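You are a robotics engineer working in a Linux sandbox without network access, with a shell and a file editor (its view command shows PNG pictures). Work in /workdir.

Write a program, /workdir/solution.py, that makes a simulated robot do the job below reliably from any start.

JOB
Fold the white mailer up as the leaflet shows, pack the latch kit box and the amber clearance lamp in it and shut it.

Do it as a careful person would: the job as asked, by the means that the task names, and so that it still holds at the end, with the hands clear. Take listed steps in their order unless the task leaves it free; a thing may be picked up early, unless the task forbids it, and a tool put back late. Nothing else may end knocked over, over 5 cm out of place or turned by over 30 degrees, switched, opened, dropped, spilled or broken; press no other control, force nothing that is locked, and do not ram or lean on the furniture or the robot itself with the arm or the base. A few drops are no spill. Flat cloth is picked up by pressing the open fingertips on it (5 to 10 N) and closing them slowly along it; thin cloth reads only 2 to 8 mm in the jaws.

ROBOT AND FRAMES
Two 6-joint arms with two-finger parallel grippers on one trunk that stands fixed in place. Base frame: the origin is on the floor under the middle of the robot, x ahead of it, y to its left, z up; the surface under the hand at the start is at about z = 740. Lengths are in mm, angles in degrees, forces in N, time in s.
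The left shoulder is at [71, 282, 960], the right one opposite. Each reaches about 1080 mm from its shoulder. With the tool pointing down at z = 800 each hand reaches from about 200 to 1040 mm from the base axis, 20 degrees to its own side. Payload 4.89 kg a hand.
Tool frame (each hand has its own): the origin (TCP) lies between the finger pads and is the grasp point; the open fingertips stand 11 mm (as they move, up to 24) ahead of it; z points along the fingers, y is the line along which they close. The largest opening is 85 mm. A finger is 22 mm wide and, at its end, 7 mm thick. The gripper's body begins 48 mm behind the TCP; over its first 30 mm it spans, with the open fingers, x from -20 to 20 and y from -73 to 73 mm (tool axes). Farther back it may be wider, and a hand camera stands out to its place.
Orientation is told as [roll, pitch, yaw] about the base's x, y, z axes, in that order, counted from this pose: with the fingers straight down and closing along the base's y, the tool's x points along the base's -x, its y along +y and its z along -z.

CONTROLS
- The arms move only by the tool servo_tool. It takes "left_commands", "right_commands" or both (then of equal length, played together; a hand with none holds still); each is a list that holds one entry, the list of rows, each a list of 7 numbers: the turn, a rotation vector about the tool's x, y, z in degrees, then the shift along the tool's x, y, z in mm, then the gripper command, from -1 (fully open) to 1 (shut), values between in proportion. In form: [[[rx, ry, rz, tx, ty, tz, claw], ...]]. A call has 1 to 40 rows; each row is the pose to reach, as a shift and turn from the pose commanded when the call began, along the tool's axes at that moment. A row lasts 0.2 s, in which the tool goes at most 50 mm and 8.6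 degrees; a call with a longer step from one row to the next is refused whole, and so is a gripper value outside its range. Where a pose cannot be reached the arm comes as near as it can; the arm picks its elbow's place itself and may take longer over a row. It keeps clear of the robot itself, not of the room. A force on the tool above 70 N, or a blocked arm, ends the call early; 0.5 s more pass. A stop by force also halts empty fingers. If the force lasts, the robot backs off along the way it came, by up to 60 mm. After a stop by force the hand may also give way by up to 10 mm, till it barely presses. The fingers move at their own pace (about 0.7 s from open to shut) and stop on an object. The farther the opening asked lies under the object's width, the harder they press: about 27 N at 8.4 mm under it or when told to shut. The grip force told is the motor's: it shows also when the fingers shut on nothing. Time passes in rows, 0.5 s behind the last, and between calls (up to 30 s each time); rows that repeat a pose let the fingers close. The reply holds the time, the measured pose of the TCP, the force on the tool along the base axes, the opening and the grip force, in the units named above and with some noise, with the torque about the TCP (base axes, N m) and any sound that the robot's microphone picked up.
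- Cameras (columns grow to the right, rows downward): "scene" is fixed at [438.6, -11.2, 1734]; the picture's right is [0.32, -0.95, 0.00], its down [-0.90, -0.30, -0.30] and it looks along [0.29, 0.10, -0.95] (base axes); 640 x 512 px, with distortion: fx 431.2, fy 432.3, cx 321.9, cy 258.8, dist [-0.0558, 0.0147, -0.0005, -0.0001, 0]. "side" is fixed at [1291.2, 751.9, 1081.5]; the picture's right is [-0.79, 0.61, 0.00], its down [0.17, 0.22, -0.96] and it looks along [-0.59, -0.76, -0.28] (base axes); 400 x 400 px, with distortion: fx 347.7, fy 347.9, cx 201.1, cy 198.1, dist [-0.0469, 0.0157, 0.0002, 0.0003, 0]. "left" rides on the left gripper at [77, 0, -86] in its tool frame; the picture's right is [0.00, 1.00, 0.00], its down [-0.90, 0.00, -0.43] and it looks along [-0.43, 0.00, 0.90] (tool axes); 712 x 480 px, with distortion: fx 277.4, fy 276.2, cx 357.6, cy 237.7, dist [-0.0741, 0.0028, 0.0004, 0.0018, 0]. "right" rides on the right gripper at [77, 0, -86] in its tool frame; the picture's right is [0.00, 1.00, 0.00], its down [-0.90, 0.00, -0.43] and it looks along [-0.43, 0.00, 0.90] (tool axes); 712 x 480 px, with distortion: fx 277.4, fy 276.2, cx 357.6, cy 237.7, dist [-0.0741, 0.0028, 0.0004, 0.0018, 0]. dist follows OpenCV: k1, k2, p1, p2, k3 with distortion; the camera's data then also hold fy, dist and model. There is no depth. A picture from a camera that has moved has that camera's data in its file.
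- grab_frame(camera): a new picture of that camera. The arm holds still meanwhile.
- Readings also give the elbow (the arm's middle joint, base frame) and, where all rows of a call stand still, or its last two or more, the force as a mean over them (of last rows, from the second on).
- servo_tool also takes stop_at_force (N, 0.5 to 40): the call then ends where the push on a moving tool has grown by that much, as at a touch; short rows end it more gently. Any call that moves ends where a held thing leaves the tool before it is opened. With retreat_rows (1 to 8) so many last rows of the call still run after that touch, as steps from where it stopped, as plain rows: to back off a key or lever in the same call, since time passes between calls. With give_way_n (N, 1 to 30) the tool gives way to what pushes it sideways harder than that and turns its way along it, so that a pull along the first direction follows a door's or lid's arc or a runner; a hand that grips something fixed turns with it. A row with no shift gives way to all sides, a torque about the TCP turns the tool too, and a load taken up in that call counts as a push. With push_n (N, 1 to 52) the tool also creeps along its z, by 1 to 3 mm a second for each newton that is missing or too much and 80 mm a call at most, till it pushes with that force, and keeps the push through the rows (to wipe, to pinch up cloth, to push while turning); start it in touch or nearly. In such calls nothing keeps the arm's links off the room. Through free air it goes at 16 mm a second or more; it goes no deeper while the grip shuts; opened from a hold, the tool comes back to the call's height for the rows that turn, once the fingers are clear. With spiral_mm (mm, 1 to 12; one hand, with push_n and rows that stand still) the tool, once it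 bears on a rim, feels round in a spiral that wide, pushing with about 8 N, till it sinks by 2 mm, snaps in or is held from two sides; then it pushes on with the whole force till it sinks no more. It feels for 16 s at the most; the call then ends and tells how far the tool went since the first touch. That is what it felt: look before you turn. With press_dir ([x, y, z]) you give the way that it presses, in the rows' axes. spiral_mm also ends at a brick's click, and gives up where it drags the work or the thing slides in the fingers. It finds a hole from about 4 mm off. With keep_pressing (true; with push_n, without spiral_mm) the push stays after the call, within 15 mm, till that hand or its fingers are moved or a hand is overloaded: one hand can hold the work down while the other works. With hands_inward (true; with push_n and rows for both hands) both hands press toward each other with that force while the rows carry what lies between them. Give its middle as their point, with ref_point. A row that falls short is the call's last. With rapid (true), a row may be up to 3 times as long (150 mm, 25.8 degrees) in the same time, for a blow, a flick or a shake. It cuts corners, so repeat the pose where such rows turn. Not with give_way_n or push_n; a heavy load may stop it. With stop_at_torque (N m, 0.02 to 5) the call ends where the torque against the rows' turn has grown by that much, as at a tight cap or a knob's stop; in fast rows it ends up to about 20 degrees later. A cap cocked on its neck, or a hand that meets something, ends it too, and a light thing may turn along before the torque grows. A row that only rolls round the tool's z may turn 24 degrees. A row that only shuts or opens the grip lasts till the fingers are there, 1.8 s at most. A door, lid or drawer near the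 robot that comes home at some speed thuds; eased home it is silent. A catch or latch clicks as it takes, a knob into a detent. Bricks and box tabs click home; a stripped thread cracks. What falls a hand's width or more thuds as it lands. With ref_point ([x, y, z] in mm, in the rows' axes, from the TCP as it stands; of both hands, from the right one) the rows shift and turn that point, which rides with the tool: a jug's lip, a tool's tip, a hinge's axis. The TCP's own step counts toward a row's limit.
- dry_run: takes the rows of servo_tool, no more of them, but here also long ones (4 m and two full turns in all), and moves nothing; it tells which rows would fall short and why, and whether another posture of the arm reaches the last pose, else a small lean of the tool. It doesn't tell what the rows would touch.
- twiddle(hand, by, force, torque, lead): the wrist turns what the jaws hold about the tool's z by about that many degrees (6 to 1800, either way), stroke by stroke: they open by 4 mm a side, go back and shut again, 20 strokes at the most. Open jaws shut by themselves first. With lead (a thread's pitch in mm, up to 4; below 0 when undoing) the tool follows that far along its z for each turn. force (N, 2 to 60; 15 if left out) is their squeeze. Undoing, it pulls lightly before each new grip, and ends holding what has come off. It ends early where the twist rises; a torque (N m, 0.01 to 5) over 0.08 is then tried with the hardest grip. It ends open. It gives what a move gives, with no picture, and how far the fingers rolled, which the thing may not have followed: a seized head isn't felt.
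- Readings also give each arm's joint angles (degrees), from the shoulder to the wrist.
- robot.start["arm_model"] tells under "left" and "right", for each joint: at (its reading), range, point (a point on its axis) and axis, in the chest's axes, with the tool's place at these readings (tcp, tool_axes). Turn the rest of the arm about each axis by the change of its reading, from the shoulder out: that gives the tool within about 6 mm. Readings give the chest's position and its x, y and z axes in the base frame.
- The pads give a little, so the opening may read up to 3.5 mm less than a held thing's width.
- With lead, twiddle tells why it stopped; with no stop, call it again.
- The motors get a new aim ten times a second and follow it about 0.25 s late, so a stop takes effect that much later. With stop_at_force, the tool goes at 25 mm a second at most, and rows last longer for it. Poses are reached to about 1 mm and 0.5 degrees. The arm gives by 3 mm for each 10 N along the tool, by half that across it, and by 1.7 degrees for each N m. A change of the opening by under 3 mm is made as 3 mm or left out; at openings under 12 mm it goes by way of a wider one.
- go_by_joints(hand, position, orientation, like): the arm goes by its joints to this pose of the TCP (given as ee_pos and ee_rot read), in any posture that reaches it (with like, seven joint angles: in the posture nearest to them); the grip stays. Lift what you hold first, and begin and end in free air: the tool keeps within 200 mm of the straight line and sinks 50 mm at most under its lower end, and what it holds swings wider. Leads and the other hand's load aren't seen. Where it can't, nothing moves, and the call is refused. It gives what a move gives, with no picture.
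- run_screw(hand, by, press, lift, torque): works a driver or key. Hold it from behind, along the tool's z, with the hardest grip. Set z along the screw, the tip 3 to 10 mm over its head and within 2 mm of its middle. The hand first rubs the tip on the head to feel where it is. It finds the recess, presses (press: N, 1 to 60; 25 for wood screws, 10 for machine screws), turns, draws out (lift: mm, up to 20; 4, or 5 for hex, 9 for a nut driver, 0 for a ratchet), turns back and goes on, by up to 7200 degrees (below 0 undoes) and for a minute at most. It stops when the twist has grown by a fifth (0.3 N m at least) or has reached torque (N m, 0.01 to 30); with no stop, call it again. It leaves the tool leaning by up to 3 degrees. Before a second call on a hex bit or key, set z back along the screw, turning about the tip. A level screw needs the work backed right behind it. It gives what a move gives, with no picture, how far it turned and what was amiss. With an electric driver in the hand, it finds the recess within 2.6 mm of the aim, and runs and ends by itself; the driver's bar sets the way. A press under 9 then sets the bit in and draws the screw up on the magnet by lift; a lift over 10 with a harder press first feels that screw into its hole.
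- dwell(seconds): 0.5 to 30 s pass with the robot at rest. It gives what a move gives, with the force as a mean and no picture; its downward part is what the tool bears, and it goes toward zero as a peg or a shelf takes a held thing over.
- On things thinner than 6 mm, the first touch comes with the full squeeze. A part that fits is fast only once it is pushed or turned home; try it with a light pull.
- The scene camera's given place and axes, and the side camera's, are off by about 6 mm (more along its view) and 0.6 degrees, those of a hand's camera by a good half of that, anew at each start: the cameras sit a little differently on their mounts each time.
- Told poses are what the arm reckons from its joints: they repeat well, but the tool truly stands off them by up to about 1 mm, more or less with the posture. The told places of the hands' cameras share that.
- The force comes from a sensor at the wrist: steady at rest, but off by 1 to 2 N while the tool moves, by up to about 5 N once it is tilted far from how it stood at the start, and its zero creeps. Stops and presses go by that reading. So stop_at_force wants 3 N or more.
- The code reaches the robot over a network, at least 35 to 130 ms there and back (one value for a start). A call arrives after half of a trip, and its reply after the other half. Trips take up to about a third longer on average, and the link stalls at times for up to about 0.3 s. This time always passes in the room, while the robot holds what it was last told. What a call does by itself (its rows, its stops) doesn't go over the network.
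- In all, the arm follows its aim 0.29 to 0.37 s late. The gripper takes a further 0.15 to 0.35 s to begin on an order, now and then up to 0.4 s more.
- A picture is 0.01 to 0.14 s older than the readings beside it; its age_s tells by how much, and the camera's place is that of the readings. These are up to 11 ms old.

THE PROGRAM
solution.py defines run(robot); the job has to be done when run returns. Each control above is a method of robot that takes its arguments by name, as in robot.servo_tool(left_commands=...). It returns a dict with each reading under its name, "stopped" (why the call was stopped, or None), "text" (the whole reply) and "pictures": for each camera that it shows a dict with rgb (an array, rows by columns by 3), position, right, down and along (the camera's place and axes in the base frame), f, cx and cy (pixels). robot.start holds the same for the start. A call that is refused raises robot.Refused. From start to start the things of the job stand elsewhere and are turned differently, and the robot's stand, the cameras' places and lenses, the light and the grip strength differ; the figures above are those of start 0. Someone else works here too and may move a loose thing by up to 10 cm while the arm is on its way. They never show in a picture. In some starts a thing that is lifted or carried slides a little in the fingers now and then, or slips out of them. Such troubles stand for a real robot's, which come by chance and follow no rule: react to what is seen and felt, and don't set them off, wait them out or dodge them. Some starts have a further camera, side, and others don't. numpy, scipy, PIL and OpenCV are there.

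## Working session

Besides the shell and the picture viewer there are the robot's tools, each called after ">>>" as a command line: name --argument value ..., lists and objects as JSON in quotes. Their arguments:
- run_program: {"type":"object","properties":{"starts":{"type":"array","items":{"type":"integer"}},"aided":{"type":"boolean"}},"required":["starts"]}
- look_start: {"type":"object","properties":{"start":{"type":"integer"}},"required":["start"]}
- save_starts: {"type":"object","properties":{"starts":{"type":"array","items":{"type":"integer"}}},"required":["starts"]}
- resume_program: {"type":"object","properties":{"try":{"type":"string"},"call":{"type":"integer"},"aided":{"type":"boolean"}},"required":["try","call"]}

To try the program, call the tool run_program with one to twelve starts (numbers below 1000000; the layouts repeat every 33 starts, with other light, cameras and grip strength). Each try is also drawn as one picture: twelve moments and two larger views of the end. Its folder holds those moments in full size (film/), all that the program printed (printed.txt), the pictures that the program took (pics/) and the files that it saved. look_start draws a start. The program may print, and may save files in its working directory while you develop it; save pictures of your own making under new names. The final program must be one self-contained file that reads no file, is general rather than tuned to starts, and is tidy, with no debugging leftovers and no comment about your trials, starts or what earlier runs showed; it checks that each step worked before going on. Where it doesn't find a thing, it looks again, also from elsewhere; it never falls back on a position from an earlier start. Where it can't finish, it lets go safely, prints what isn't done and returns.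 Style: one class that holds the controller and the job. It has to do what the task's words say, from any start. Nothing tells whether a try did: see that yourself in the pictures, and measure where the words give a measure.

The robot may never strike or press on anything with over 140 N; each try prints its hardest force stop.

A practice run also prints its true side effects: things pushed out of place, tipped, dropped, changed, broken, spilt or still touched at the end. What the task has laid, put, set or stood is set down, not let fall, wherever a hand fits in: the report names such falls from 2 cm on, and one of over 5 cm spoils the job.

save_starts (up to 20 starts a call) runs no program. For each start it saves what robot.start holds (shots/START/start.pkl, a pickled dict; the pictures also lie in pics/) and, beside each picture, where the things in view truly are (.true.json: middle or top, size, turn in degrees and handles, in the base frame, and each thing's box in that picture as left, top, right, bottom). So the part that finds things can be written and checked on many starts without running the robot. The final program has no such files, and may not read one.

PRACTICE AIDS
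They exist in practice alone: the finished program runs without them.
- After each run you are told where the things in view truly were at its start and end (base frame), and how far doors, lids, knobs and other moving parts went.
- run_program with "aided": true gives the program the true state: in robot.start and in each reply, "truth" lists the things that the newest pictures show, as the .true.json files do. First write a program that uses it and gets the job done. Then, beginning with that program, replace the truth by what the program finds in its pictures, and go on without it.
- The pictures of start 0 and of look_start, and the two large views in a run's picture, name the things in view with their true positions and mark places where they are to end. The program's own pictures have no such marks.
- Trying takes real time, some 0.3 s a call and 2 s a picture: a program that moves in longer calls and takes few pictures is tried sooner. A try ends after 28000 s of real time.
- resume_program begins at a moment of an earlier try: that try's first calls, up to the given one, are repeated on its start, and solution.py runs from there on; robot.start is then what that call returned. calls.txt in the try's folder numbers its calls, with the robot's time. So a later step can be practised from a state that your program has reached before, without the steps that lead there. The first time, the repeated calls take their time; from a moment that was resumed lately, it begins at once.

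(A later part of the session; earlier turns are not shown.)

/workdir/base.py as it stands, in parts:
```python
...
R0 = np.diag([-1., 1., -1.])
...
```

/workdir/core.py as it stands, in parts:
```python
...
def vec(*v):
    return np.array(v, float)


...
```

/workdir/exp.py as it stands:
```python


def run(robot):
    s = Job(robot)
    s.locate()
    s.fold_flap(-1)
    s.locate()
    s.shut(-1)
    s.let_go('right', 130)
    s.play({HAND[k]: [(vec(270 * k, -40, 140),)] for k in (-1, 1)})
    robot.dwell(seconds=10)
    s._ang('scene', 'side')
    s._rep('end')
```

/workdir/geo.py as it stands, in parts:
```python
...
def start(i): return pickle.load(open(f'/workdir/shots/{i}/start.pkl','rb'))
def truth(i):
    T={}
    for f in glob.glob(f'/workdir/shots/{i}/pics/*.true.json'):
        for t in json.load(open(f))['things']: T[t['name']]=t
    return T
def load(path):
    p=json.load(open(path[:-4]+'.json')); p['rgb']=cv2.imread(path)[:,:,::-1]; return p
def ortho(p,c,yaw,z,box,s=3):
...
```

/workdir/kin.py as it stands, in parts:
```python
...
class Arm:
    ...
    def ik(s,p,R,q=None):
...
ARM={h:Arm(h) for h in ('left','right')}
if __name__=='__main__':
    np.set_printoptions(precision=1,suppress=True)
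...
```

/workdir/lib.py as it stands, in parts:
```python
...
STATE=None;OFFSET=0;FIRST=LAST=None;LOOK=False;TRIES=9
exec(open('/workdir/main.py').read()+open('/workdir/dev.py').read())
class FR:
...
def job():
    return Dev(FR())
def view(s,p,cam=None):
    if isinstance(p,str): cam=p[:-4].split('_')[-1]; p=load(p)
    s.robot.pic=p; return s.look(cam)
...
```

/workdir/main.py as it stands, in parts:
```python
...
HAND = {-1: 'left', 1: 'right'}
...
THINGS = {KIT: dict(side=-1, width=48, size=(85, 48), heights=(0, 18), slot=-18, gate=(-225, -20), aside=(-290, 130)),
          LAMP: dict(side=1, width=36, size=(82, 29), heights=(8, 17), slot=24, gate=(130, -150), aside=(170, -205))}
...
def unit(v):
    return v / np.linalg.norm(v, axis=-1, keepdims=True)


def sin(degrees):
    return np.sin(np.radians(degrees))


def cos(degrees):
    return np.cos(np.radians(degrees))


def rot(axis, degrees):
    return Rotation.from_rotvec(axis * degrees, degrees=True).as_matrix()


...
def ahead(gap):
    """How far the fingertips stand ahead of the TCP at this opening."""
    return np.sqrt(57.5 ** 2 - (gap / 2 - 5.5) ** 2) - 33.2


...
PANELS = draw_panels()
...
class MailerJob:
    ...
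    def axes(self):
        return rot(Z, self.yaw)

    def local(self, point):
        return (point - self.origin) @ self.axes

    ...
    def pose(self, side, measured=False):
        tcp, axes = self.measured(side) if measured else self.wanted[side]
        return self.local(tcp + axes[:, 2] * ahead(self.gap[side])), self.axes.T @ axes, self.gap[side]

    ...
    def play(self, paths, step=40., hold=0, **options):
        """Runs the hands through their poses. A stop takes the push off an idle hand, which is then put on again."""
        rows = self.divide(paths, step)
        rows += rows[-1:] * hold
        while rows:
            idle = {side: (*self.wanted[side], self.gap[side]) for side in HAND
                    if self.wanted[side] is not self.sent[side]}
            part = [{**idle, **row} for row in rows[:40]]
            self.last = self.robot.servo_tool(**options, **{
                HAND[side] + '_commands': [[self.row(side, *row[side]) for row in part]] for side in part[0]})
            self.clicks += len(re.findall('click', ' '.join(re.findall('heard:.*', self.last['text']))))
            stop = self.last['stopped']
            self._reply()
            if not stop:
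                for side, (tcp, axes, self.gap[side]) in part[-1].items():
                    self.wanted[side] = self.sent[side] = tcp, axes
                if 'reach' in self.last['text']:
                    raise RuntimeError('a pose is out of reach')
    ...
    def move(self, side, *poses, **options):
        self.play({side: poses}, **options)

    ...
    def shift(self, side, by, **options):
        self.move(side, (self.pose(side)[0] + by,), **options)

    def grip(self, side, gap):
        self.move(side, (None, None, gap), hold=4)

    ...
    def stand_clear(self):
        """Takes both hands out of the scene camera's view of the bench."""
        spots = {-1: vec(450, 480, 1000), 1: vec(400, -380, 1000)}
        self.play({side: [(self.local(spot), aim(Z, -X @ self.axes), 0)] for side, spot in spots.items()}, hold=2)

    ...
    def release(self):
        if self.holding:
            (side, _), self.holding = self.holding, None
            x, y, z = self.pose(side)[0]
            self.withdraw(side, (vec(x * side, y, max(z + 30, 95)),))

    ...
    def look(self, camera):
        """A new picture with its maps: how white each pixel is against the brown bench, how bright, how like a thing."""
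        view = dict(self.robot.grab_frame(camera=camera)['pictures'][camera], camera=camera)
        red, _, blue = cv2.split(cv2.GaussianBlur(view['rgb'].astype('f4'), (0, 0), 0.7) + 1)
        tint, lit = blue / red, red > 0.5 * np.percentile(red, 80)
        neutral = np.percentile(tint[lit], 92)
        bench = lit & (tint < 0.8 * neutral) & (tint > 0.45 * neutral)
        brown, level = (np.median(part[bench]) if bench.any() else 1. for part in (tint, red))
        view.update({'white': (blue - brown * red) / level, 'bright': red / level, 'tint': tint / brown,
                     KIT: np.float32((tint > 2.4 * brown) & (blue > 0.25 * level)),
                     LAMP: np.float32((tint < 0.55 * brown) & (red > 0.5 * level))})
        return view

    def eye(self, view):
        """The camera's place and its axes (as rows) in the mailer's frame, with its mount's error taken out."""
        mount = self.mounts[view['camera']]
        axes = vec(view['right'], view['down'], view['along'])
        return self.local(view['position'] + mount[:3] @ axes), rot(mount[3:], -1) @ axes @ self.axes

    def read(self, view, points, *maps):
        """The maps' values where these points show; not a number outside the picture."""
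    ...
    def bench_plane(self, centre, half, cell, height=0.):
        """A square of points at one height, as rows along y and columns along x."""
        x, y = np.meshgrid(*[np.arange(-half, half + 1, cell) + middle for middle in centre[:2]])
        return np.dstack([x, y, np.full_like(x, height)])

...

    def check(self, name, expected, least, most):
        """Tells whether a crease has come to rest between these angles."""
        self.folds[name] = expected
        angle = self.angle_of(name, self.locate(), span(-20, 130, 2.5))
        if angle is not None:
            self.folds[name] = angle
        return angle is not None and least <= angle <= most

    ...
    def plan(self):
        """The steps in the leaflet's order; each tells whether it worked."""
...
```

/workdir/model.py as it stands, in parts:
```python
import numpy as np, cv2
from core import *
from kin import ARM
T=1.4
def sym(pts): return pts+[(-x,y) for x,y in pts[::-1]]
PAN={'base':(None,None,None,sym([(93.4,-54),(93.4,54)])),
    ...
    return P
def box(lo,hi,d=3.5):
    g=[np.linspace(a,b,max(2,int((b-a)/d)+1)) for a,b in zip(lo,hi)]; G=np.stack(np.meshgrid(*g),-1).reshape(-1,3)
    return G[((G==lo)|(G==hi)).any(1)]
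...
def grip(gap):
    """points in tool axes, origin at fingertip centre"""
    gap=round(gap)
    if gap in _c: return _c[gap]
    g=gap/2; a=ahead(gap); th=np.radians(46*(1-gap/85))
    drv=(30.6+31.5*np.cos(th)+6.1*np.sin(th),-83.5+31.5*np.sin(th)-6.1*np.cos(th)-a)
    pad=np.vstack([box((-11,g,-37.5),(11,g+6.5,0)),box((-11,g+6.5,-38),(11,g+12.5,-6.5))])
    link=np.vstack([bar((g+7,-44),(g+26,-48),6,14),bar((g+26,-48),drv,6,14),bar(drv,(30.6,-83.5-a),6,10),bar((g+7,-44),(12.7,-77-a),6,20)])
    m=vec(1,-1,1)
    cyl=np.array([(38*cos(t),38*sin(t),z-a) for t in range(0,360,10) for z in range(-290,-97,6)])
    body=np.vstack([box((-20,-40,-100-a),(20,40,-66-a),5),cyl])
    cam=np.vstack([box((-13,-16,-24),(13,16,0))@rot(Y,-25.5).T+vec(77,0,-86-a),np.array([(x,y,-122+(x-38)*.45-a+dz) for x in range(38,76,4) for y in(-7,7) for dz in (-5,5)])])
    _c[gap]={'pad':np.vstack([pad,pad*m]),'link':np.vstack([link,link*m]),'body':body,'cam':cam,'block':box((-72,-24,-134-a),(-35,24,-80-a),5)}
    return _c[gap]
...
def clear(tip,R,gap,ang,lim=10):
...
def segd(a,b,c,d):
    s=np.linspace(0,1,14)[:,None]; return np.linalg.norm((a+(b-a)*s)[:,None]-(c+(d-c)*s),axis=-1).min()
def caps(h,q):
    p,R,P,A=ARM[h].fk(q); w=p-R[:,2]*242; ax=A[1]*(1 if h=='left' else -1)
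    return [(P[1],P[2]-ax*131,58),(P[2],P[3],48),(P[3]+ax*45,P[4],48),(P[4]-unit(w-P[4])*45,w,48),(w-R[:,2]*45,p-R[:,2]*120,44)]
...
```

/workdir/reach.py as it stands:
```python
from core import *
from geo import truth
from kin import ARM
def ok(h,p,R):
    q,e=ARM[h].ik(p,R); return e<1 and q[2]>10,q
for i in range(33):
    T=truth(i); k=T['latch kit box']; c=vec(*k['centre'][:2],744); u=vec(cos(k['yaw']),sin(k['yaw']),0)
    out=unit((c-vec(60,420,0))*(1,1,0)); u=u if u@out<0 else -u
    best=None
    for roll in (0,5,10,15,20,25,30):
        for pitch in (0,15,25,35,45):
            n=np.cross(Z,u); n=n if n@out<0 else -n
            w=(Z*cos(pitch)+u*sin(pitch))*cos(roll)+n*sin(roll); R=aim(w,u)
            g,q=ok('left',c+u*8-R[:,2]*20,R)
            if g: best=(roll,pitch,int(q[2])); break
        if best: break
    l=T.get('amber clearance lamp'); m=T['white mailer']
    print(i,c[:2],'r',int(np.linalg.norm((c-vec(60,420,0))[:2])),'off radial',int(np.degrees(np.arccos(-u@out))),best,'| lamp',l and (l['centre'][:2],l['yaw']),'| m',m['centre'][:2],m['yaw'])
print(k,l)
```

View /workdir/start0/pics/000_scene.png

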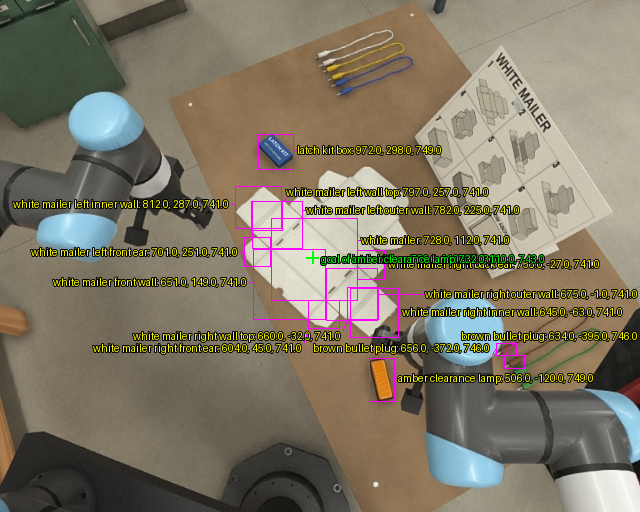

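```bash
cd /workdir && cat > t2.py <<'E'
from geo import *
ims=[]
for i in range(33):
    p=start(i)['pictures']['scene']
    im=ortho(p,(750,0),-90,740,(-700,700,-450,650),0.22)
    cv2.putText(im,str(i),(5,20),0,0.7,(0,255,0),2); ims.append(im)
while len(ims)%6: ims.append(ims[0]*0)
cv2.imwrite('v/a.png',np.vstack([np.hstack(ims[i:i+6]) for i in range(0,len(ims),6)]))
E
python3 t2.py; python3 -c "
from geo import *
for i in range(33):
    T=truth(i); print(i,'side' in start(i)['pictures'],[ (k[:8],np.round(t['centre'][:2]).astype(int).tolist(),round(t['yaw'])) for k,t in T.items() if k in ('white mailer','latch kit box','amber clearance lamp')])
"
```

```text
0 True [('white ma', [728, 112], -115), ('latch ki', [972, 298], -121), ('amber cl', [506, -120], -150)]
1 True [('white ma', [785, 111], -161), ('latch ki', [954, 309], -145), ('amber cl', [488, -145], -152)]
2 True [('white ma', [745, 240], -131), ('latch ki', [983, 348], -110), ('amber cl', [561, -103], -145)]
3 True [('white ma', [728, 81], -146), ('latch ki', [957, 312], -142), ('amber cl', [496, -129], -150)]
4 True [('white ma', [736, 211], -135), ('latch ki', [953, 398], -111), ('amber cl', [521, -38], -151)]
5 True [('white ma', [750, 62], -152), ('latch ki', [987, 317], -139), ('amber cl', [558, -171], -153)]
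6 True [('white ma', [778, 186], -161), ('latch ki', [1086, 353], -144), ('amber cl', [609, -19], -142)]
7 True [('white ma', [740, 164], -124), ('latch ki', [979, 327], -140), ('amber cl', [540, -88], -98)]
8 True [('white ma', [747, 109], -170), ('latch ki', [968, 330], -109), ('amber cl', [487, -147], -128)]
9 True [('white ma', [738, 49], -154), ('latch ki', [977, 331], -115), ('amber cl', [537, -142], -135)]
10 True [('white ma', [760, 108], -175), ('latch ki', [1018, 298], -148), ('amber cl', [487, -140], -141)]
11 True [('white ma', [743, 230], -121), ('latch ki', [1018, 354], -152), ('amber cl', [510, -43], -125)]
12 True [('white ma', [772, 226], -150), ('latch ki', [985, 411], -145), ('amber cl', [537, -71], -135)]
13 True [('white ma', [732, 116], -142), ('latch ki', [948, 314], -164), ('amber cl', [497, -133], -115)]
14 True [('white ma', [686, 39], -169), ('latch ki', [1010, 292], -147), ('amber cl', [524, -128], -134)]
15 True [('white ma', [687, 87], -149), ('latch ki', [980, 306], -155), ('amber cl', [518, -124], -149)]
16 True [('white ma', [748, 136], -156), ('latch ki', [1002, 395], -148), ('amber cl', [539, -81], -133)]
17 True [('white ma', [779, 101], -128), ('latch ki', [996, 307], -130), ('amber cl', [526, -97], -139)]
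18 True [('white ma', [733, 120], -138), ('latch ki', [980, 383], -102), ('amber cl', [537, -71], -135)]
19 True [('white ma', [763, 84], -136), ('latch ki', [1010, 289], -127), ('amber cl', [548, -160], -149)]
20 True [('white ma', [734, 103], 171), ('latch ki', [967, 336], -128), ('amber cl', [505, -126], -148)]
21 True [('white ma', [761, 198], -116), ('latch ki', [989, 316], -115), ('amber cl', [538, -92], -157)]
22 True [('white ma', [793, 167], -145), ('latch ki', [1063, 346], -121), ('amber cl', [589, -37], -138)]
23 True [('white ma', [720, 123], 179), ('latch ki', [1011, 291], -169), ('amber cl', [512, -115], -169)]
24 True [('white ma', [776, 228], -137), ('latch ki', [1020, 395], -154), ('amber cl', [533, -29], -141)]
25 True [('white ma', [760, 211], -138), ('latch ki', [999, 272], -107), ('amber cl', [516, -120], -147)]
26 True [('white ma', [722, 247], -140), ('latch ki', [1024, 371], -128), ('amber cl', [504, -62], -133)]
27 True [('white ma', [737, 161], -163), ('latch ki', [951, 308], -173), ('amber cl', [523, -105], -136)]
28 True [('white ma', [755, 202], -123), ('latch ki', [1004, 306], -152), ('amber cl', [530, -93], -147)]
29 True [('white ma', [711, 226], -122), ('latch ki', [1018, 436], -141), ('amber cl', [517, 9], -130)]
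30 True [('white ma', [808, 211], -170), ('latch ki', [1088, 366], -167), ('amber cl', [590, -59], -127)]
31 True [('white ma', [706, 163], -117), ('latch ki', [968, 301], -153), ('amber cl', [507, -128], -153)]
32 True [('white ma', [727, 160], -120), ('latch ki', [988, 311], -121), ('amber cl', [503, -124], -121)]
```

View /workdir/v/a.png

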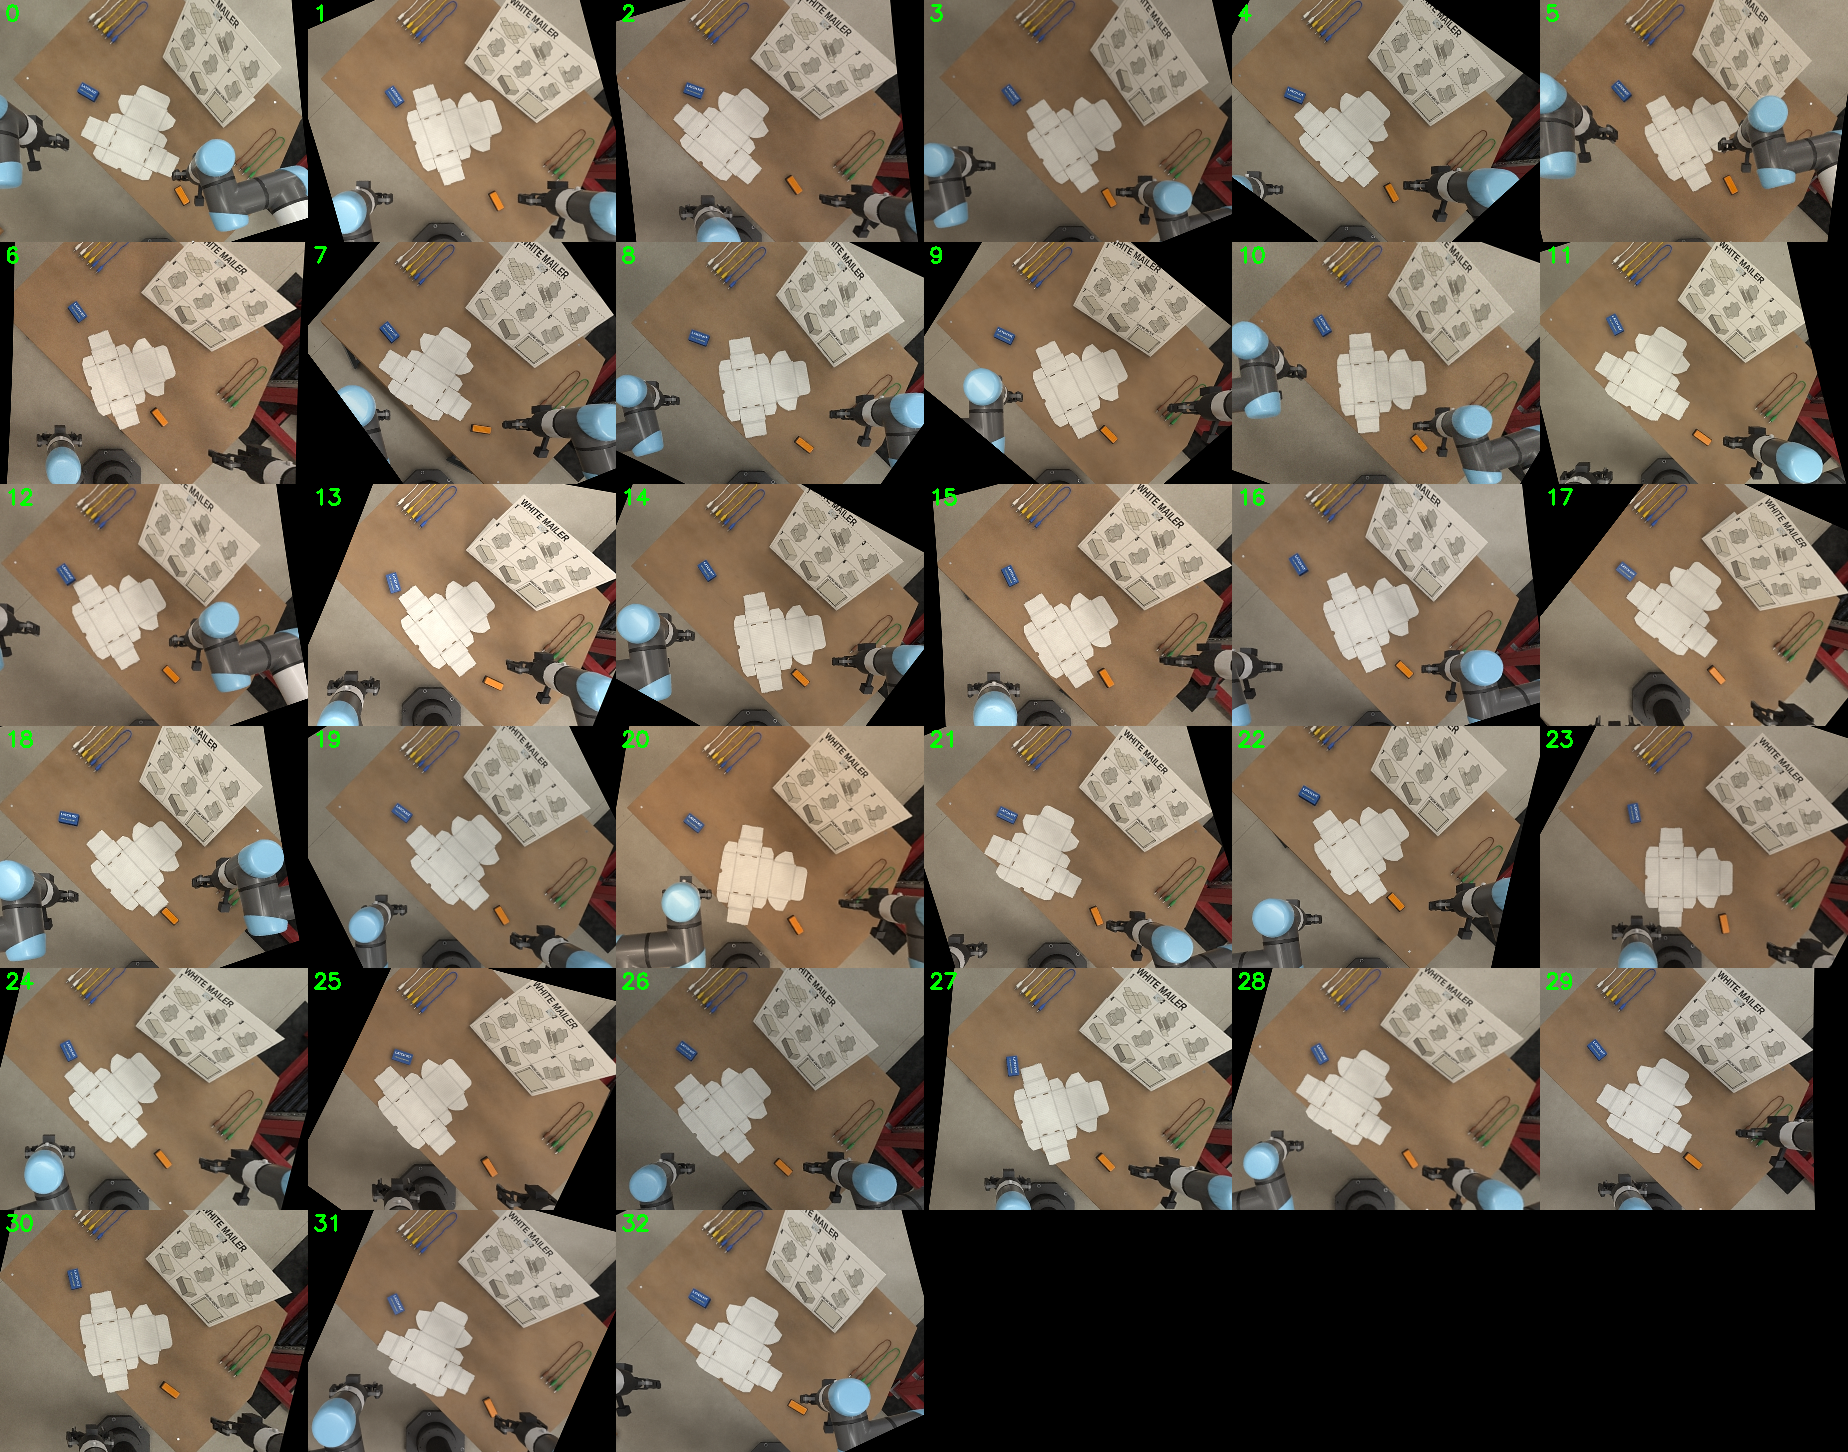

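```bash
cd /workdir && mv core.py paths.py job.py exp.py chk.py ov.py reach.py old/ 2>/dev/null; cat > leaf.py <<'E'
from lib import *
out={}
for i in range(33):
    s=job(); v=view(s,start(i)['pictures']['scene'],'scene'); s._note=lambda *a:None
    s.origin,s.yaw=vec(0,0,740),0.
    P=s.bench_plane(vec(900,0),700,2.); w,b,t=s.read(v,P,'white','bright','tint')
    m=np.uint8(w>0.15); m=cv2.morphologyEx(m,cv2.MORPH_CLOSE,np.ones((7,7)))
    # bottom edge: first white along direction (1,-1) beyond the mailer
    n,L=cv2.connectedComponents(cv2.morphologyEx(m,cv2.MORPH_OPEN,np.ones((9,9))))
    best=None
    for k in range(1,n):
        q=P[L==k][:,:2]
        if np.linalg.norm(q-(1070,-230),axis=1).min()<40 and (best is None or len(q)>len(best)): best=q
    u=vec(1,1)/2**.5; d=vec(1,-1)/2**.5
    a,c=best@u,best@d
    A=np.arange(480,700,10); C=np.array([c[np.abs(a-x)<3].min() for x in A])
    k=np.polyfit(A,C,1); res=np.abs(np.polyval(k,A)-C).max()
    on=np.abs(np.polyval(k,a)-c)<6
    e=[u*x+d*np.polyval(k,x) for x in (a[on].min(),a[on].max())]
    print(i,e,round(np.linalg.norm(e[0]-e[1])),round(res,1),round(np.degrees(np.arctan(k[0]))))
    out[i]=e
pickle.dump(out,open('leaf.pkl','wb'))
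E
python3 leaf.py
```

```text
0 [array([ 826.3, -308.3]), array([1140.,  -38.])] 414 0.8 4
1 [array([ 844.6, -334.6]), array([1112.,  -12.])] 419 0.8 -5
2 [array([ 860.6, -224.6]), array([1132.1,   85.9])] 412 0.8 -4
3 [array([ 832.6, -294.6]), array([1172.3,  -54.3])] 416 0.8 10
4 [array([ 830.5, -196.5]), array([1136.4,   81.6])] 413 1.0 3
5 [array([582.1, 107.9]), array([783.9, 228.1])] 235 10.4 14
6 [array([ 904.3, -258.3]), array([1168.2,   55.8])] 410 0.7 -5
7 [array([ 832.2, -324.2]), array([1098.6,  -16.6])] 407 0.8 -4
8 [array([ 276.2, -122.2]), array([504.1, 703.9])] 857 33.9 -30
9 [array([ 884.1, -322.1]), array([1110.8,   21.2])] 411 1.1 -12
10 [array([ 844.1, -276.1]), array([1156.4,   -8.4])] 411 0.8 4
11 [array([ 854.7, -228.7]), array([1134.6,   73.4])] 412 1.0 -2
12 [array([ 423.9, -687.9]), array([1128.,   74.])] 1037 0.8 -2
13 [array([ 825.8, -333.8]), array([1098.,  -20.])] 415 0.9 -4
14 [array([ 829.9, -295.9]), array([1114.3,    3.7])] 413 0.7 -1
15 [array([ 830., -298.]), array([1114.4,   -0.4])] 412 0.9 -1
16 [array([ 870.5, -210.5]), array([1158.6,   95.4])] 420 0.7 -2
17 [array([ 824.2, -298.2]), array([1148.1,  -36.1])] 417 0.8 6
18 [array([ 858.1, -224.1]), array([1146.7,   67.3])] 410 1.1 0
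19 [array([ 856.4, -278.4]), array([1167.9,   -5.9])] 414 0.8 4
20 [array([195.9, 554.1]), array([227.8, 704.2])] 153 54.3 -33
21 [array([ 830., -298.]), array([1120.4,   -4.4])] 413 0.8 0
22 [array([ 903.9, -229.9]), array([1200.,   72.])] 423 0.8 -1
23 [array([ 816., -342.]), array([1556.,  368.])] 1026 0.8 1
24 [array([ 879.8, -247.8]), array([1134.2,   83.8])] 418 0.7 -8
25 [array([ 820.5, -314.5]), array([1134.6,  -36.6])] 419 0.7 4
26 [array([ 848.3, -200.3]), array([1156.6,   77.4])] 415 0.7 3
27 [array([ 842.5, -328.5]), array([1112.5,   -6.5])] 420 0.8 -5
28 [array([ 880.4, -300.4]), array([1140.4,   25.6])] 417 0.8 -6
29 [array([ 836., -176.]), array([1114.1,  133.9])] 416 0.8 -3
30 [array([ 870.4, -246.4]), array([1174.6,   35.4])] 415 0.7 2
31 [array([ 865.8, -277.8]), array([1160.3,   15.7])] 416 1.2 0
32 [array([ 846.7, -286.7]), array([1130.2,   21.8])] 419 0.9 -2
```

```bash
cd /workdir && python3 - <<'E'
import pickle,numpy as np
L=pickle.load(open('leaf.pkl','rb'))
for i,e in {5:((835,-310),(1150,-40)),8:((835,-300),(1140,-20)),12:((850,-230),(1128,74)),20:((835,-300),(1120,0)),23:((816,-342),(1115,-55))}.items(): L[i]=[np.array(x,float) for x in e]
pickle.dump(L,open('leaf.pkl','wb'))
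s=open('model.py').read()
s=s.replace("from core import *","exec(open('/workdir/main.py').read().split('class MailerJob')[0])")
a=s.index('def sym(');b=s.index('def box(')
s=s[:a]+'''SH={'floor':'base','front wall':'front','back wall':'back','lid':'lid','tuck flap':'flap'}
for h in ('left','right'):
    for n,k in (('front ear','fe'),('back ear','be'),('outer wall','out'),('wall top','top'),('inner wall','in'),('wing','wing')): SH[h+' '+n]=h[0]+k
PAN={SH[n]:(0,0,0,cv2.convexHull(np.array(p[3],'f4'))[:,0]) for n,p in PANELS.items()}
def poses(folds):
    P={None:(np.eye(3),T*Z)}
    for n,(par,pv,ax,_) in PANELS.items():
        R,t=P[par]; Q=rot(ax,folds[n]); P[n]=(R@Q,t+R@(pv-Q@pv))
    return {SH[n]:P[n] for n in PANELS}
'''+s[b:s.index('def check(')]
s=s.replace("rot(Y,-25.5)","rot(Y,-25.5)")
open('model.py','w').write(s)
E
cat > fake.py <<'E'
"""Dry check: python3 fake.py layout [x y yaw] [from=prefix] [to=prefix] [-p panels] [-v]"""
import sys,pickle, model as M, numpy as np
from scipy.spatial import cKDTree
from kin import ARM
from geo import start,truth
exec(open('/workdir/main.py').read())
np.set_printoptions(precision=0,suppress=True,linewidth=200)
LEAF=pickle.load(open('/workdir/leaf.pkl','rb'))
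class FR:
    Refused=ValueError
    def dwell(s,seconds): s.job.n+=seconds*5; return s.job.last
class Fake(MailerJob):
    def __init__(s,i,goal,panels=False,verbose=False,quiet=False):
        r=FR(); r.start=dict(start(i)); r.job=s; r.servo_tool=s.servo; r.dry_run=s.dry; MailerJob.__init__(s,r)
        T=truth(i); s.G=vec(*goal[:2],740),goal[2]; s.panels,s.verbose,s.quiet=panels,verbose,quiet
        s.true=vec(*T['white mailer']['centre'][:2],740),T['white mailer']['yaw']
        s.things={k:[vec(*T[k]['centre'][:2],740),T[k]['yaw']] for k in THINGS}
        s.q={h:np.array(r.start[HAND[h]+'_joint angles'])[[0,1,3,4,5,6]] if len(r.start[HAND[h]+'_joint angles'])==7 else None for h in HAND}
        s.cur={h:(*s.wanted[h],85.) for h in HAND}; s.ign=set(); s.tag=None; s.n=0; s.all={}; s.reset()
        a,b=LEAF[i]; u=unit(b-a); d=vec(u[1],-u[0]); s.leaf=cKDTree([vec(*(a+(b-a)*p+d*151*q),740+256*q) for p in np.linspace(0,1,50) for q in np.linspace(0,1,36)])
    def reset(s): s.w={}; s.Q={h:[] for h in HAND}; s.call=0
    def flush(s):
        if s.tag and not s.quiet and (s.w or s.verbose):
            print(s.tag+':',' '.join(f'{k}:{d:.0f}@{i}' for k,(d,i) in s.w.items()))
            for h,Q in s.Q.items():
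                if Q and s.verbose: Q=np.array(Q); print('     ',h,Q.min(0).round(),Q.max(0).round())
        for k,(d,i) in s.w.items():
            if d<s.all.get(k,(999,))[0]: s.all[k]=(round(d),s.tag)
        s.reset()
    def _step(s,what): s.flush(); s.tag=s.what=what; s.ign=set()
    def _now(s,tag,ign=''): s.flush(); s.tag=s.what+'/'+tag; s.ign=set(ign.split())
    def _log(s,tag,*a):
        if tag=='dragged': s.true=s.G
    def _note(s,*a): pass
    _seen=_reply=_note
    def _trouble(s): import traceback; traceback.print_exc()
    def look(s,camera): return {}
    def measured(s,h): return s.cur[h][:2] if hasattr(s,'cur') else MailerJob.measured(s,h)
    def opening(s,h): return getattr(s,'width',0) or (s.cur[h][2] if hasattr(s,'cur') else 85)
    def press(s,h,n,way=-Z,**k): s.shift(h,way*(1 if way[2] else 5.5)); s.n+=20; s.clicks+=2; return True
    def feel_to(s,h,tip,*a,**k): s.move(h,(tip+(5*Z if k else 0),),step=5)
    def survey(s): s.stand_clear(); s.origin,s.yaw=s.true
    def choose_place(s): s.survey(); s.goal=s.G; return True
    def fit(s,*a,**k): return True
    def locate(s,*a,**k): return [{}]*3
    def check(s,name,expected,*a,**k): s.folds[name]=expected; return True
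    def spot(s,view,thing,*a,**k):
        if s.carrying: return s.pose(THINGS[thing]['side'])[0]*(1,1,0),Y
        p,y=s.things[thing]; return s.local(p),vec(cos(y-s.yaw),sin(y-s.yaw),0)
    def pick(s,thing,seen):
        s.width=THINGS[thing]['width']; s.skip=thing; r=MailerJob.pick(s,thing,seen); s.width=0
        if not r and not s.quiet: print('   unhandy',thing,s.pose(THINGS[thing]['side'])[1][:,2]*100)
        return r
    def set_down(s,thing,*a):
        MailerJob.set_down(s,thing,*a); tip,axes,_=s.pose(THINGS[thing]['side']); d=s.axes@np.cross(axes[:,1],Z)
        s.things[thing]=[s.origin+s.axes@(tip*(1,1,0)),np.degrees(np.arctan2(d[1],d[0]))]
    def low_(s,k,d,lim):
        if d<lim and d<s.w.get(k,(999,))[0]: s.w[k]=(d,f'{s.call}.{s.row_}')
    def target(s,h,r): p0,R0=s.sent[h]; return p0+R0@r[3:6],R0@Rotation.from_rotvec(r[:3],degrees=True).as_matrix(),(1-r[6])*42.5
    def dry(s,**k):
        bad=False
        for h in HAND:
            q=s.q[h]
            for r in k.get(HAND[h]+'_commands',[[]])[0]:
                q,e=ARM[HAND[h]].ik(*s.target(h,r)[:2],q); bad|=e>1 or q[2]<12 or abs(q[5])>175
        return {'text':'would fall short' if bad else ''}
    def servo(s,**k):
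        s.call+=1; rows={h:k[HAND[h]+'_commands'][0] for h in HAND if HAND[h]+'_commands' in k}
        N=len(list(rows.values())[0]); s.n+=N+3; now=s.cur
        for i in range(N):
            s.row_=i
            for h in rows:
                r=rows[h][i]; prev=rows[h][i-1] if i else [0]*7
                st=np.linalg.norm(np.subtract(r[3:6],prev[3:6])); s.low_('STEP',50-st,0)
                now[h]=s.target(h,r); n=HAND[h][0]
                s.q[h],e=ARM[HAND[h]].ik(*now[h][:2],s.q[h]); q=s.q[h]; s.Q[h].append(q); s.low_(n+'.REACH',-e,-1)
                s.low_(n+'.elbow',q[2],25); s.low_(n+'.j6',175-abs(q[5]),10); s.low_(n+'.j5',min(abs(q[4]),180-abs(q[4])),20)
            if i and all(rows[h][i]==rows[h][i-1] for h in rows): continue
            G={}; C={h:M.caps(HAND[h],s.q[h]) for h in HAND}
            for h in HAND:
                p,R,g=now[h]; n=HAND[h][0]; G[h]=np.vstack(list(M.grip(g).values()))[::6]@R.T+p+R[:,2]*ahead(g)
                if h not in rows: continue
                if s.panels:
                    for (a,b),d in M.clear(s.local(p+R[:,2]*ahead(g)),s.axes.T@R,g,s.folds,6).items():
                        if b not in s.ign and not (a=='pad' and b in('table','base')): s.low_(f'{n}.{a}-{b}',d,6)
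                s.low_(n+'.armlow',min(min(a[2],b[2])-r-740 for a,b,r in C[h][1:4]),40)
                s.low_(n+'.LEAF',min(s.leaf.query(G[h][::8])[0].min(),*[s.leaf.query(np.linspace(a,b,8))[0].min()-r for a,b,r in C[h][1:]]),45)
                for t,(c,y) in s.things.items():
                    if t!=getattr(s,'skip',0) and np.linalg.norm(c-s.G[0])>60:
                        Q=(G[h]-c)@rot(Z,y); s.low_(n+'.'+t[:5],np.linalg.norm(np.maximum(np.abs(Q)-(45,THINGS[t]['width']/2,18),0),axis=1).min(),15)
            s.low_('GRIPPERS',cKDTree(G[-1]).query(G[1],distance_upper_bound=30)[0].min(),25)
            s.low_('ARMS',min(M.segd(a,b,c,d)-r-r2 for a,b,r in C[-1] for c,d,r2 in C[1]),35)
        return {**s.last,'stopped':None,'text':''}
    def go(s,first=None,last=None):
        steps=s.plan(); names=[x[0] for x in steps]; f=lambda p:[n.startswith(p) for n in names].index(True)
        for what,step,*a in steps[:f(last)+1 if last else None]:
            s._step(what); s.skip=0; assert step(*a),what
        s._step('end'); s.release(); s.stand_clear(); s.flush(); return s
if __name__=='__main__':
    a=[x for x in sys.argv[1:] if '=' not in x and x not in('-p','-v','-q')]; kw=dict(x.split('=') for x in sys.argv[1:] if '=' in x)
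    s=Fake(int(a[0]),[float(x) for x in a[1:4]],'-p' in sys.argv,'-v' in sys.argv,'-q' in sys.argv).go(None,kw.get('to'))
    print(a,'seconds',round(s.n*.2),s.all if s.quiet else '')
E
python3 -c "
from geo import *
print(start(0)['left_joint angles'])"; time python3 fake.py 0 680 30 -100 -p
```

```text
[-4.7, 13.5, 0.0, 92.8, 106.3, 90.0, -4.8]
lay the blank ready: l.pad-lout:0@6.0 r.pad-rbe:0@6.0 l.pad-front:0@6.25
raise the back wall: r.pad-back:0@3.0
raise the back wall/back 1: l.armlow:33@11.0
raise the back wall/back 2: r.LEAF:18@1.19 r.block-table:4@1.19
bend the front wall/front 1: GRIPPERS:24@7.14
raise the front wall: l.pad-lin:0@4.0
fold the right back ear/ear: r.pad-rout:4@2.6
fold the right front ear/ear: r.pad-rout:5@2.7
fold the left back ear: r.pad-rout:0@4.0
fold the left back ear/ear: l.pad-lout:4@2.6
fold the left front ear/ear: l.pad-lout:5@2.7
square the front wall/nudge: l.pad-lfe:2@2.0
square the back wall/nudge: l.link-lwing:0@1.15 l.pad-lid:0@1.16 l.pad-lbe:0@1.16 l.pad-lwing:1@2.0 l.body-lwing:0@1.16 l.link-lid:4@1.16
lock the left wall/side 2: l.pad-lfe:0@7.7 l.link-lfe:2@8.0
bend the right wall: l.pad-lout:3@4.0 l.pad-ltop:2@4.0 l.pad-lfe:6@4.0 l.pad-lin:5@4.0 l.link-lwing:6@4.0
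lock the right wall/side 2: r.pad-rfe:0@7.7 r.link-rfe:3@8.0
pack the latch kit box/pack: l.link-lin:5@11.0
pack the amber clearance lamp/pack: r.link-rtop:4@11.0 r.link-rin:3@11.0
fold the right wing: l.pad-lout:3@3.0 l.pad-ltop:2@3.0 l.pad-lfe:6@3.0 l.pad-lin:5@3.0 l.link-lwing:6@3.0
fold the left wing: r.pad-rout:3@4.0 r.pad-rtop:2@4.0 r.pad-rfe:6@4.0 r.pad-rin:5@4.0
shut the lid: r.pad-rout:3@4.0 r.pad-rtop:2@4.0 r.pad-rfe:6@4.0 r.pad-rin:5@4.0
shut the lid/shut: GRIPPERS:4@7.4 l.pad-front:2@5.4
['0', '680', '30', '-100'] seconds 671 
real	0m11.665s
user	0m11.661s
sys	0m0.065s
```

```bash
cd /workdir && cat > edge.py <<'E'
from lib import *
L=pickle.load(open('leaf.pkl','rb')); E={}
u=vec(1,1,0)/2**.5; d=vec(1,-1,0)/2**.5
for i in range(33):
    s=job(); v=view(s,start(i)['pictures']['scene'],'scene'); s.origin,s.yaw=vec(0,0,740),0.
    U,D=np.meshgrid(np.arange(350,1000,5.),np.arange(100,400,1.))
    t,=s.read(v,U[...,None]*u+D[...,None]*d,'tint')
    b=(np.abs(t-1)<0.15).mean(1); e=D[np.argmax(b>0.4),0]
    U,D=np.meshgrid(np.arange(0,400,1.),np.arange(e+20,e+500,5.))
    t,=s.read(v,U[...,None]*u+D[...,None]*d,'tint'); b=(np.abs(t-1)<0.15).mean(0); r=U[0,np.argmax(b>0.3)]
    E[i]=e,r; print(i,'edge',e,'end',r,'leaf u,d',[np.round([p@u[:2],p@d[:2]-e]) for p in L[i]])
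pickle.dump(E,open('edge.pkl','wb'))
E
python3 edge.py
```

```text
0 edge 285.0 end 47.0 leaf u,d [array([366., 517.]), array([779., 548.])]
1 edge 284.0 end 0.0 leaf u,d [array([361., 550.]), array([778., 511.])]
2 edge 231.0 end 45.0 leaf u,d [array([450., 536.]), array([861., 509.])]
3 edge 294.0 end 0.0 leaf u,d [array([380., 503.]), array([791., 573.])]
4 edge 221.0 end 61.0 leaf u,d [array([448., 505.]), array([861., 525.])]
5 edge 275.0 end 0.0 leaf u,d [array([371., 535.]), array([785., 566.])]
6 edge 277.0 end 94.0 leaf u,d [array([457., 545.]), array([865., 510.])]
7 edge 275.0 end 7.0 leaf u,d [array([359., 543.]), array([765., 514.])]
8 edge 280.0 end 0.0 leaf u,d [array([378., 523.]), array([792., 540.])]
9 edge 272.0 end 0.0 leaf u,d [array([397., 581.]), array([800., 498.])]
10 edge 286.0 end 0.0 leaf u,d [array([402., 506.]), array([812., 538.])]
11 edge 230.0 end 55.0 leaf u,d [array([443., 536.]), array([854., 520.])]
12 edge 238.0 end 39.0 leaf u,d [array([438., 526.]), array([850., 507.])]
13 edge 283.0 end 0.0 leaf u,d [array([348., 537.]), array([762., 508.])]
14 edge 281.0 end 0.0 leaf u,d [array([378., 515.]), array([791., 504.])]
15 edge 275.0 end 0.0 leaf u,d [array([376., 523.]), array([788., 513.])]
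16 edge 246.0 end 56.0 leaf u,d [array([467., 518.]), array([887., 506.])]
17 edge 285.0 end 5.0 leaf u,d [array([372., 509.]), array([786., 552.])]
18 edge 229.0 end 45.0 leaf u,d [array([448., 536.]), array([858., 534.])]
19 edge 289.0 end 0.0 leaf u,d [array([409., 513.]), array([822., 541.])]
20 edge 268.0 end 2.0 leaf u,d [array([378., 535.]), array([792., 524.])]
21 edge 278.0 end 5.0 leaf u,d [array([376., 520.]), array([789., 517.])]
22 edge 285.0 end 94.0 leaf u,d [array([477., 517.]), array([899., 513.])]
23 edge 290.0 end 0.0 leaf u,d [array([335., 529.]), array([750., 537.])]
24 edge 237.0 end 89.0 leaf u,d [array([447., 560.]), array([861., 506.])]
25 edge 274.0 end 0.0 leaf u,d [array([358., 528.]), array([776., 554.])]
26 edge 222.0 end 40.0 leaf u,d [array([458., 519.]), array([873., 541.])]
27 edge 284.0 end 0.0 leaf u,d [array([363., 544.]), array([782., 507.])]
28 edge 290.0 end 0.0 leaf u,d [array([410., 545.]), array([824., 498.])]
29 edge 183.0 end 99.0 leaf u,d [array([467., 533.]), array([882., 510.])]
30 edge 281.0 end 81.0 leaf u,d [array([441., 509.]), array([856., 525.])]
31 edge 283.0 end 0.0 leaf u,d [array([416., 526.]), array([832., 526.])]
32 edge 280.0 end 1.0 leaf u,d [array([396., 521.]), array([815., 504.])]
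```

```bash
cd /workdir && cat > sweep.py <<'E'
from fake import *
from multiprocessing import Pool
E=pickle.load(open('edge.pkl','rb'))
def one(a):
    i,u,e,yaw=a; d=E[i][0]+e; x,y=(u+d)/2**.5,(u-d)/2**.5
    s=Fake(i,(x,y,yaw),quiet=True)
    try: s.go()
    except Exception as ex: return a,repr(ex)
    return a,(round(x),round(y)),' '.join(f'{k}:{v[0]}({v[1][:22]})' for k,v in s.all.items() if k not in('GRIPPERS','l.armlow') or v[0]<3)
if __name__=='__main__':
    for r in Pool(2).imap(one,eval(sys.argv[1])): print(*r,flush=True)
E
time python3 sweep.py "[(i,u,185,yaw) for i in (17,29) for u in (440,500,560) for yaw in (-100,-110,-120)]"
```

```text
(17, 440, 185, -100) (643, -21) r.LEAF:20(raise the back wall/ba)
(17, 440, 185, -110) (643, -21) 
(17, 440, 185, -120) (643, -21) l.armlow:-19(square the back wall/n) r.armlow:30(raise the back wall/ba) l.REACH:-207(square the back wall/n) l.elbow:2(fold the left back ear)
(17, 500, 185, -100) (686, 21) r.LEAF:4(raise the back wall/ba)
(17, 500, 185, -110) (686, 21) r.LEAF:35(raise the back wall/ba) l.elbow:16(square the back wall/n)
(17, 500, 185, -120) (686, 21) l.armlow:-147(fold the left back ear) r.armlow:18(raise the back wall/ba) l.REACH:-868(square the back wall/n) l.elbow:2(fold the left back ear)
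(17, 560, 185, -100) (728, 64) r.LEAF:-10(raise the back wall/ba)
(17, 560, 185, -110) RuntimeError('a thing lies out of reach')
(17, 560, 185, -120) RuntimeError('a thing lies out of reach')
(29, 440, 185, -100) (571, 51) 
(29, 440, 185, -110) (571, 51) r.armlow:38(raise the back wall/ba) ARMS:25(raise the front wall/f)
(29, 440, 185, -120) (571, 51) r.armlow:14(raise the back wall/ba) ARMS:13(raise the front wall/f)
(29, 500, 185, -100) (614, 93) 
(29, 500, 185, -110) (614, 93) r.armlow:25(raise the back wall/ba) ARMS:25(raise the front wall/f)
(29, 500, 185, -120) (614, 93) r.armlow:5(raise the back wall/ba) ARMS:5(raise the front wall/f) l.elbow:22(square the back wall/n)
(29, 560, 185, -100) (656, 136) r.LEAF:35(raise the back wall/ba)
(29, 560, 185, -110) (656, 136) r.armlow:16(raise the back wall/ba) ARMS:30(raise the front wall/f)
(29, 560, 185, -120) RuntimeError('a thing lies out of reach')
real	1m2.470s
user	1m59.217s
sys	0m0.305s
```

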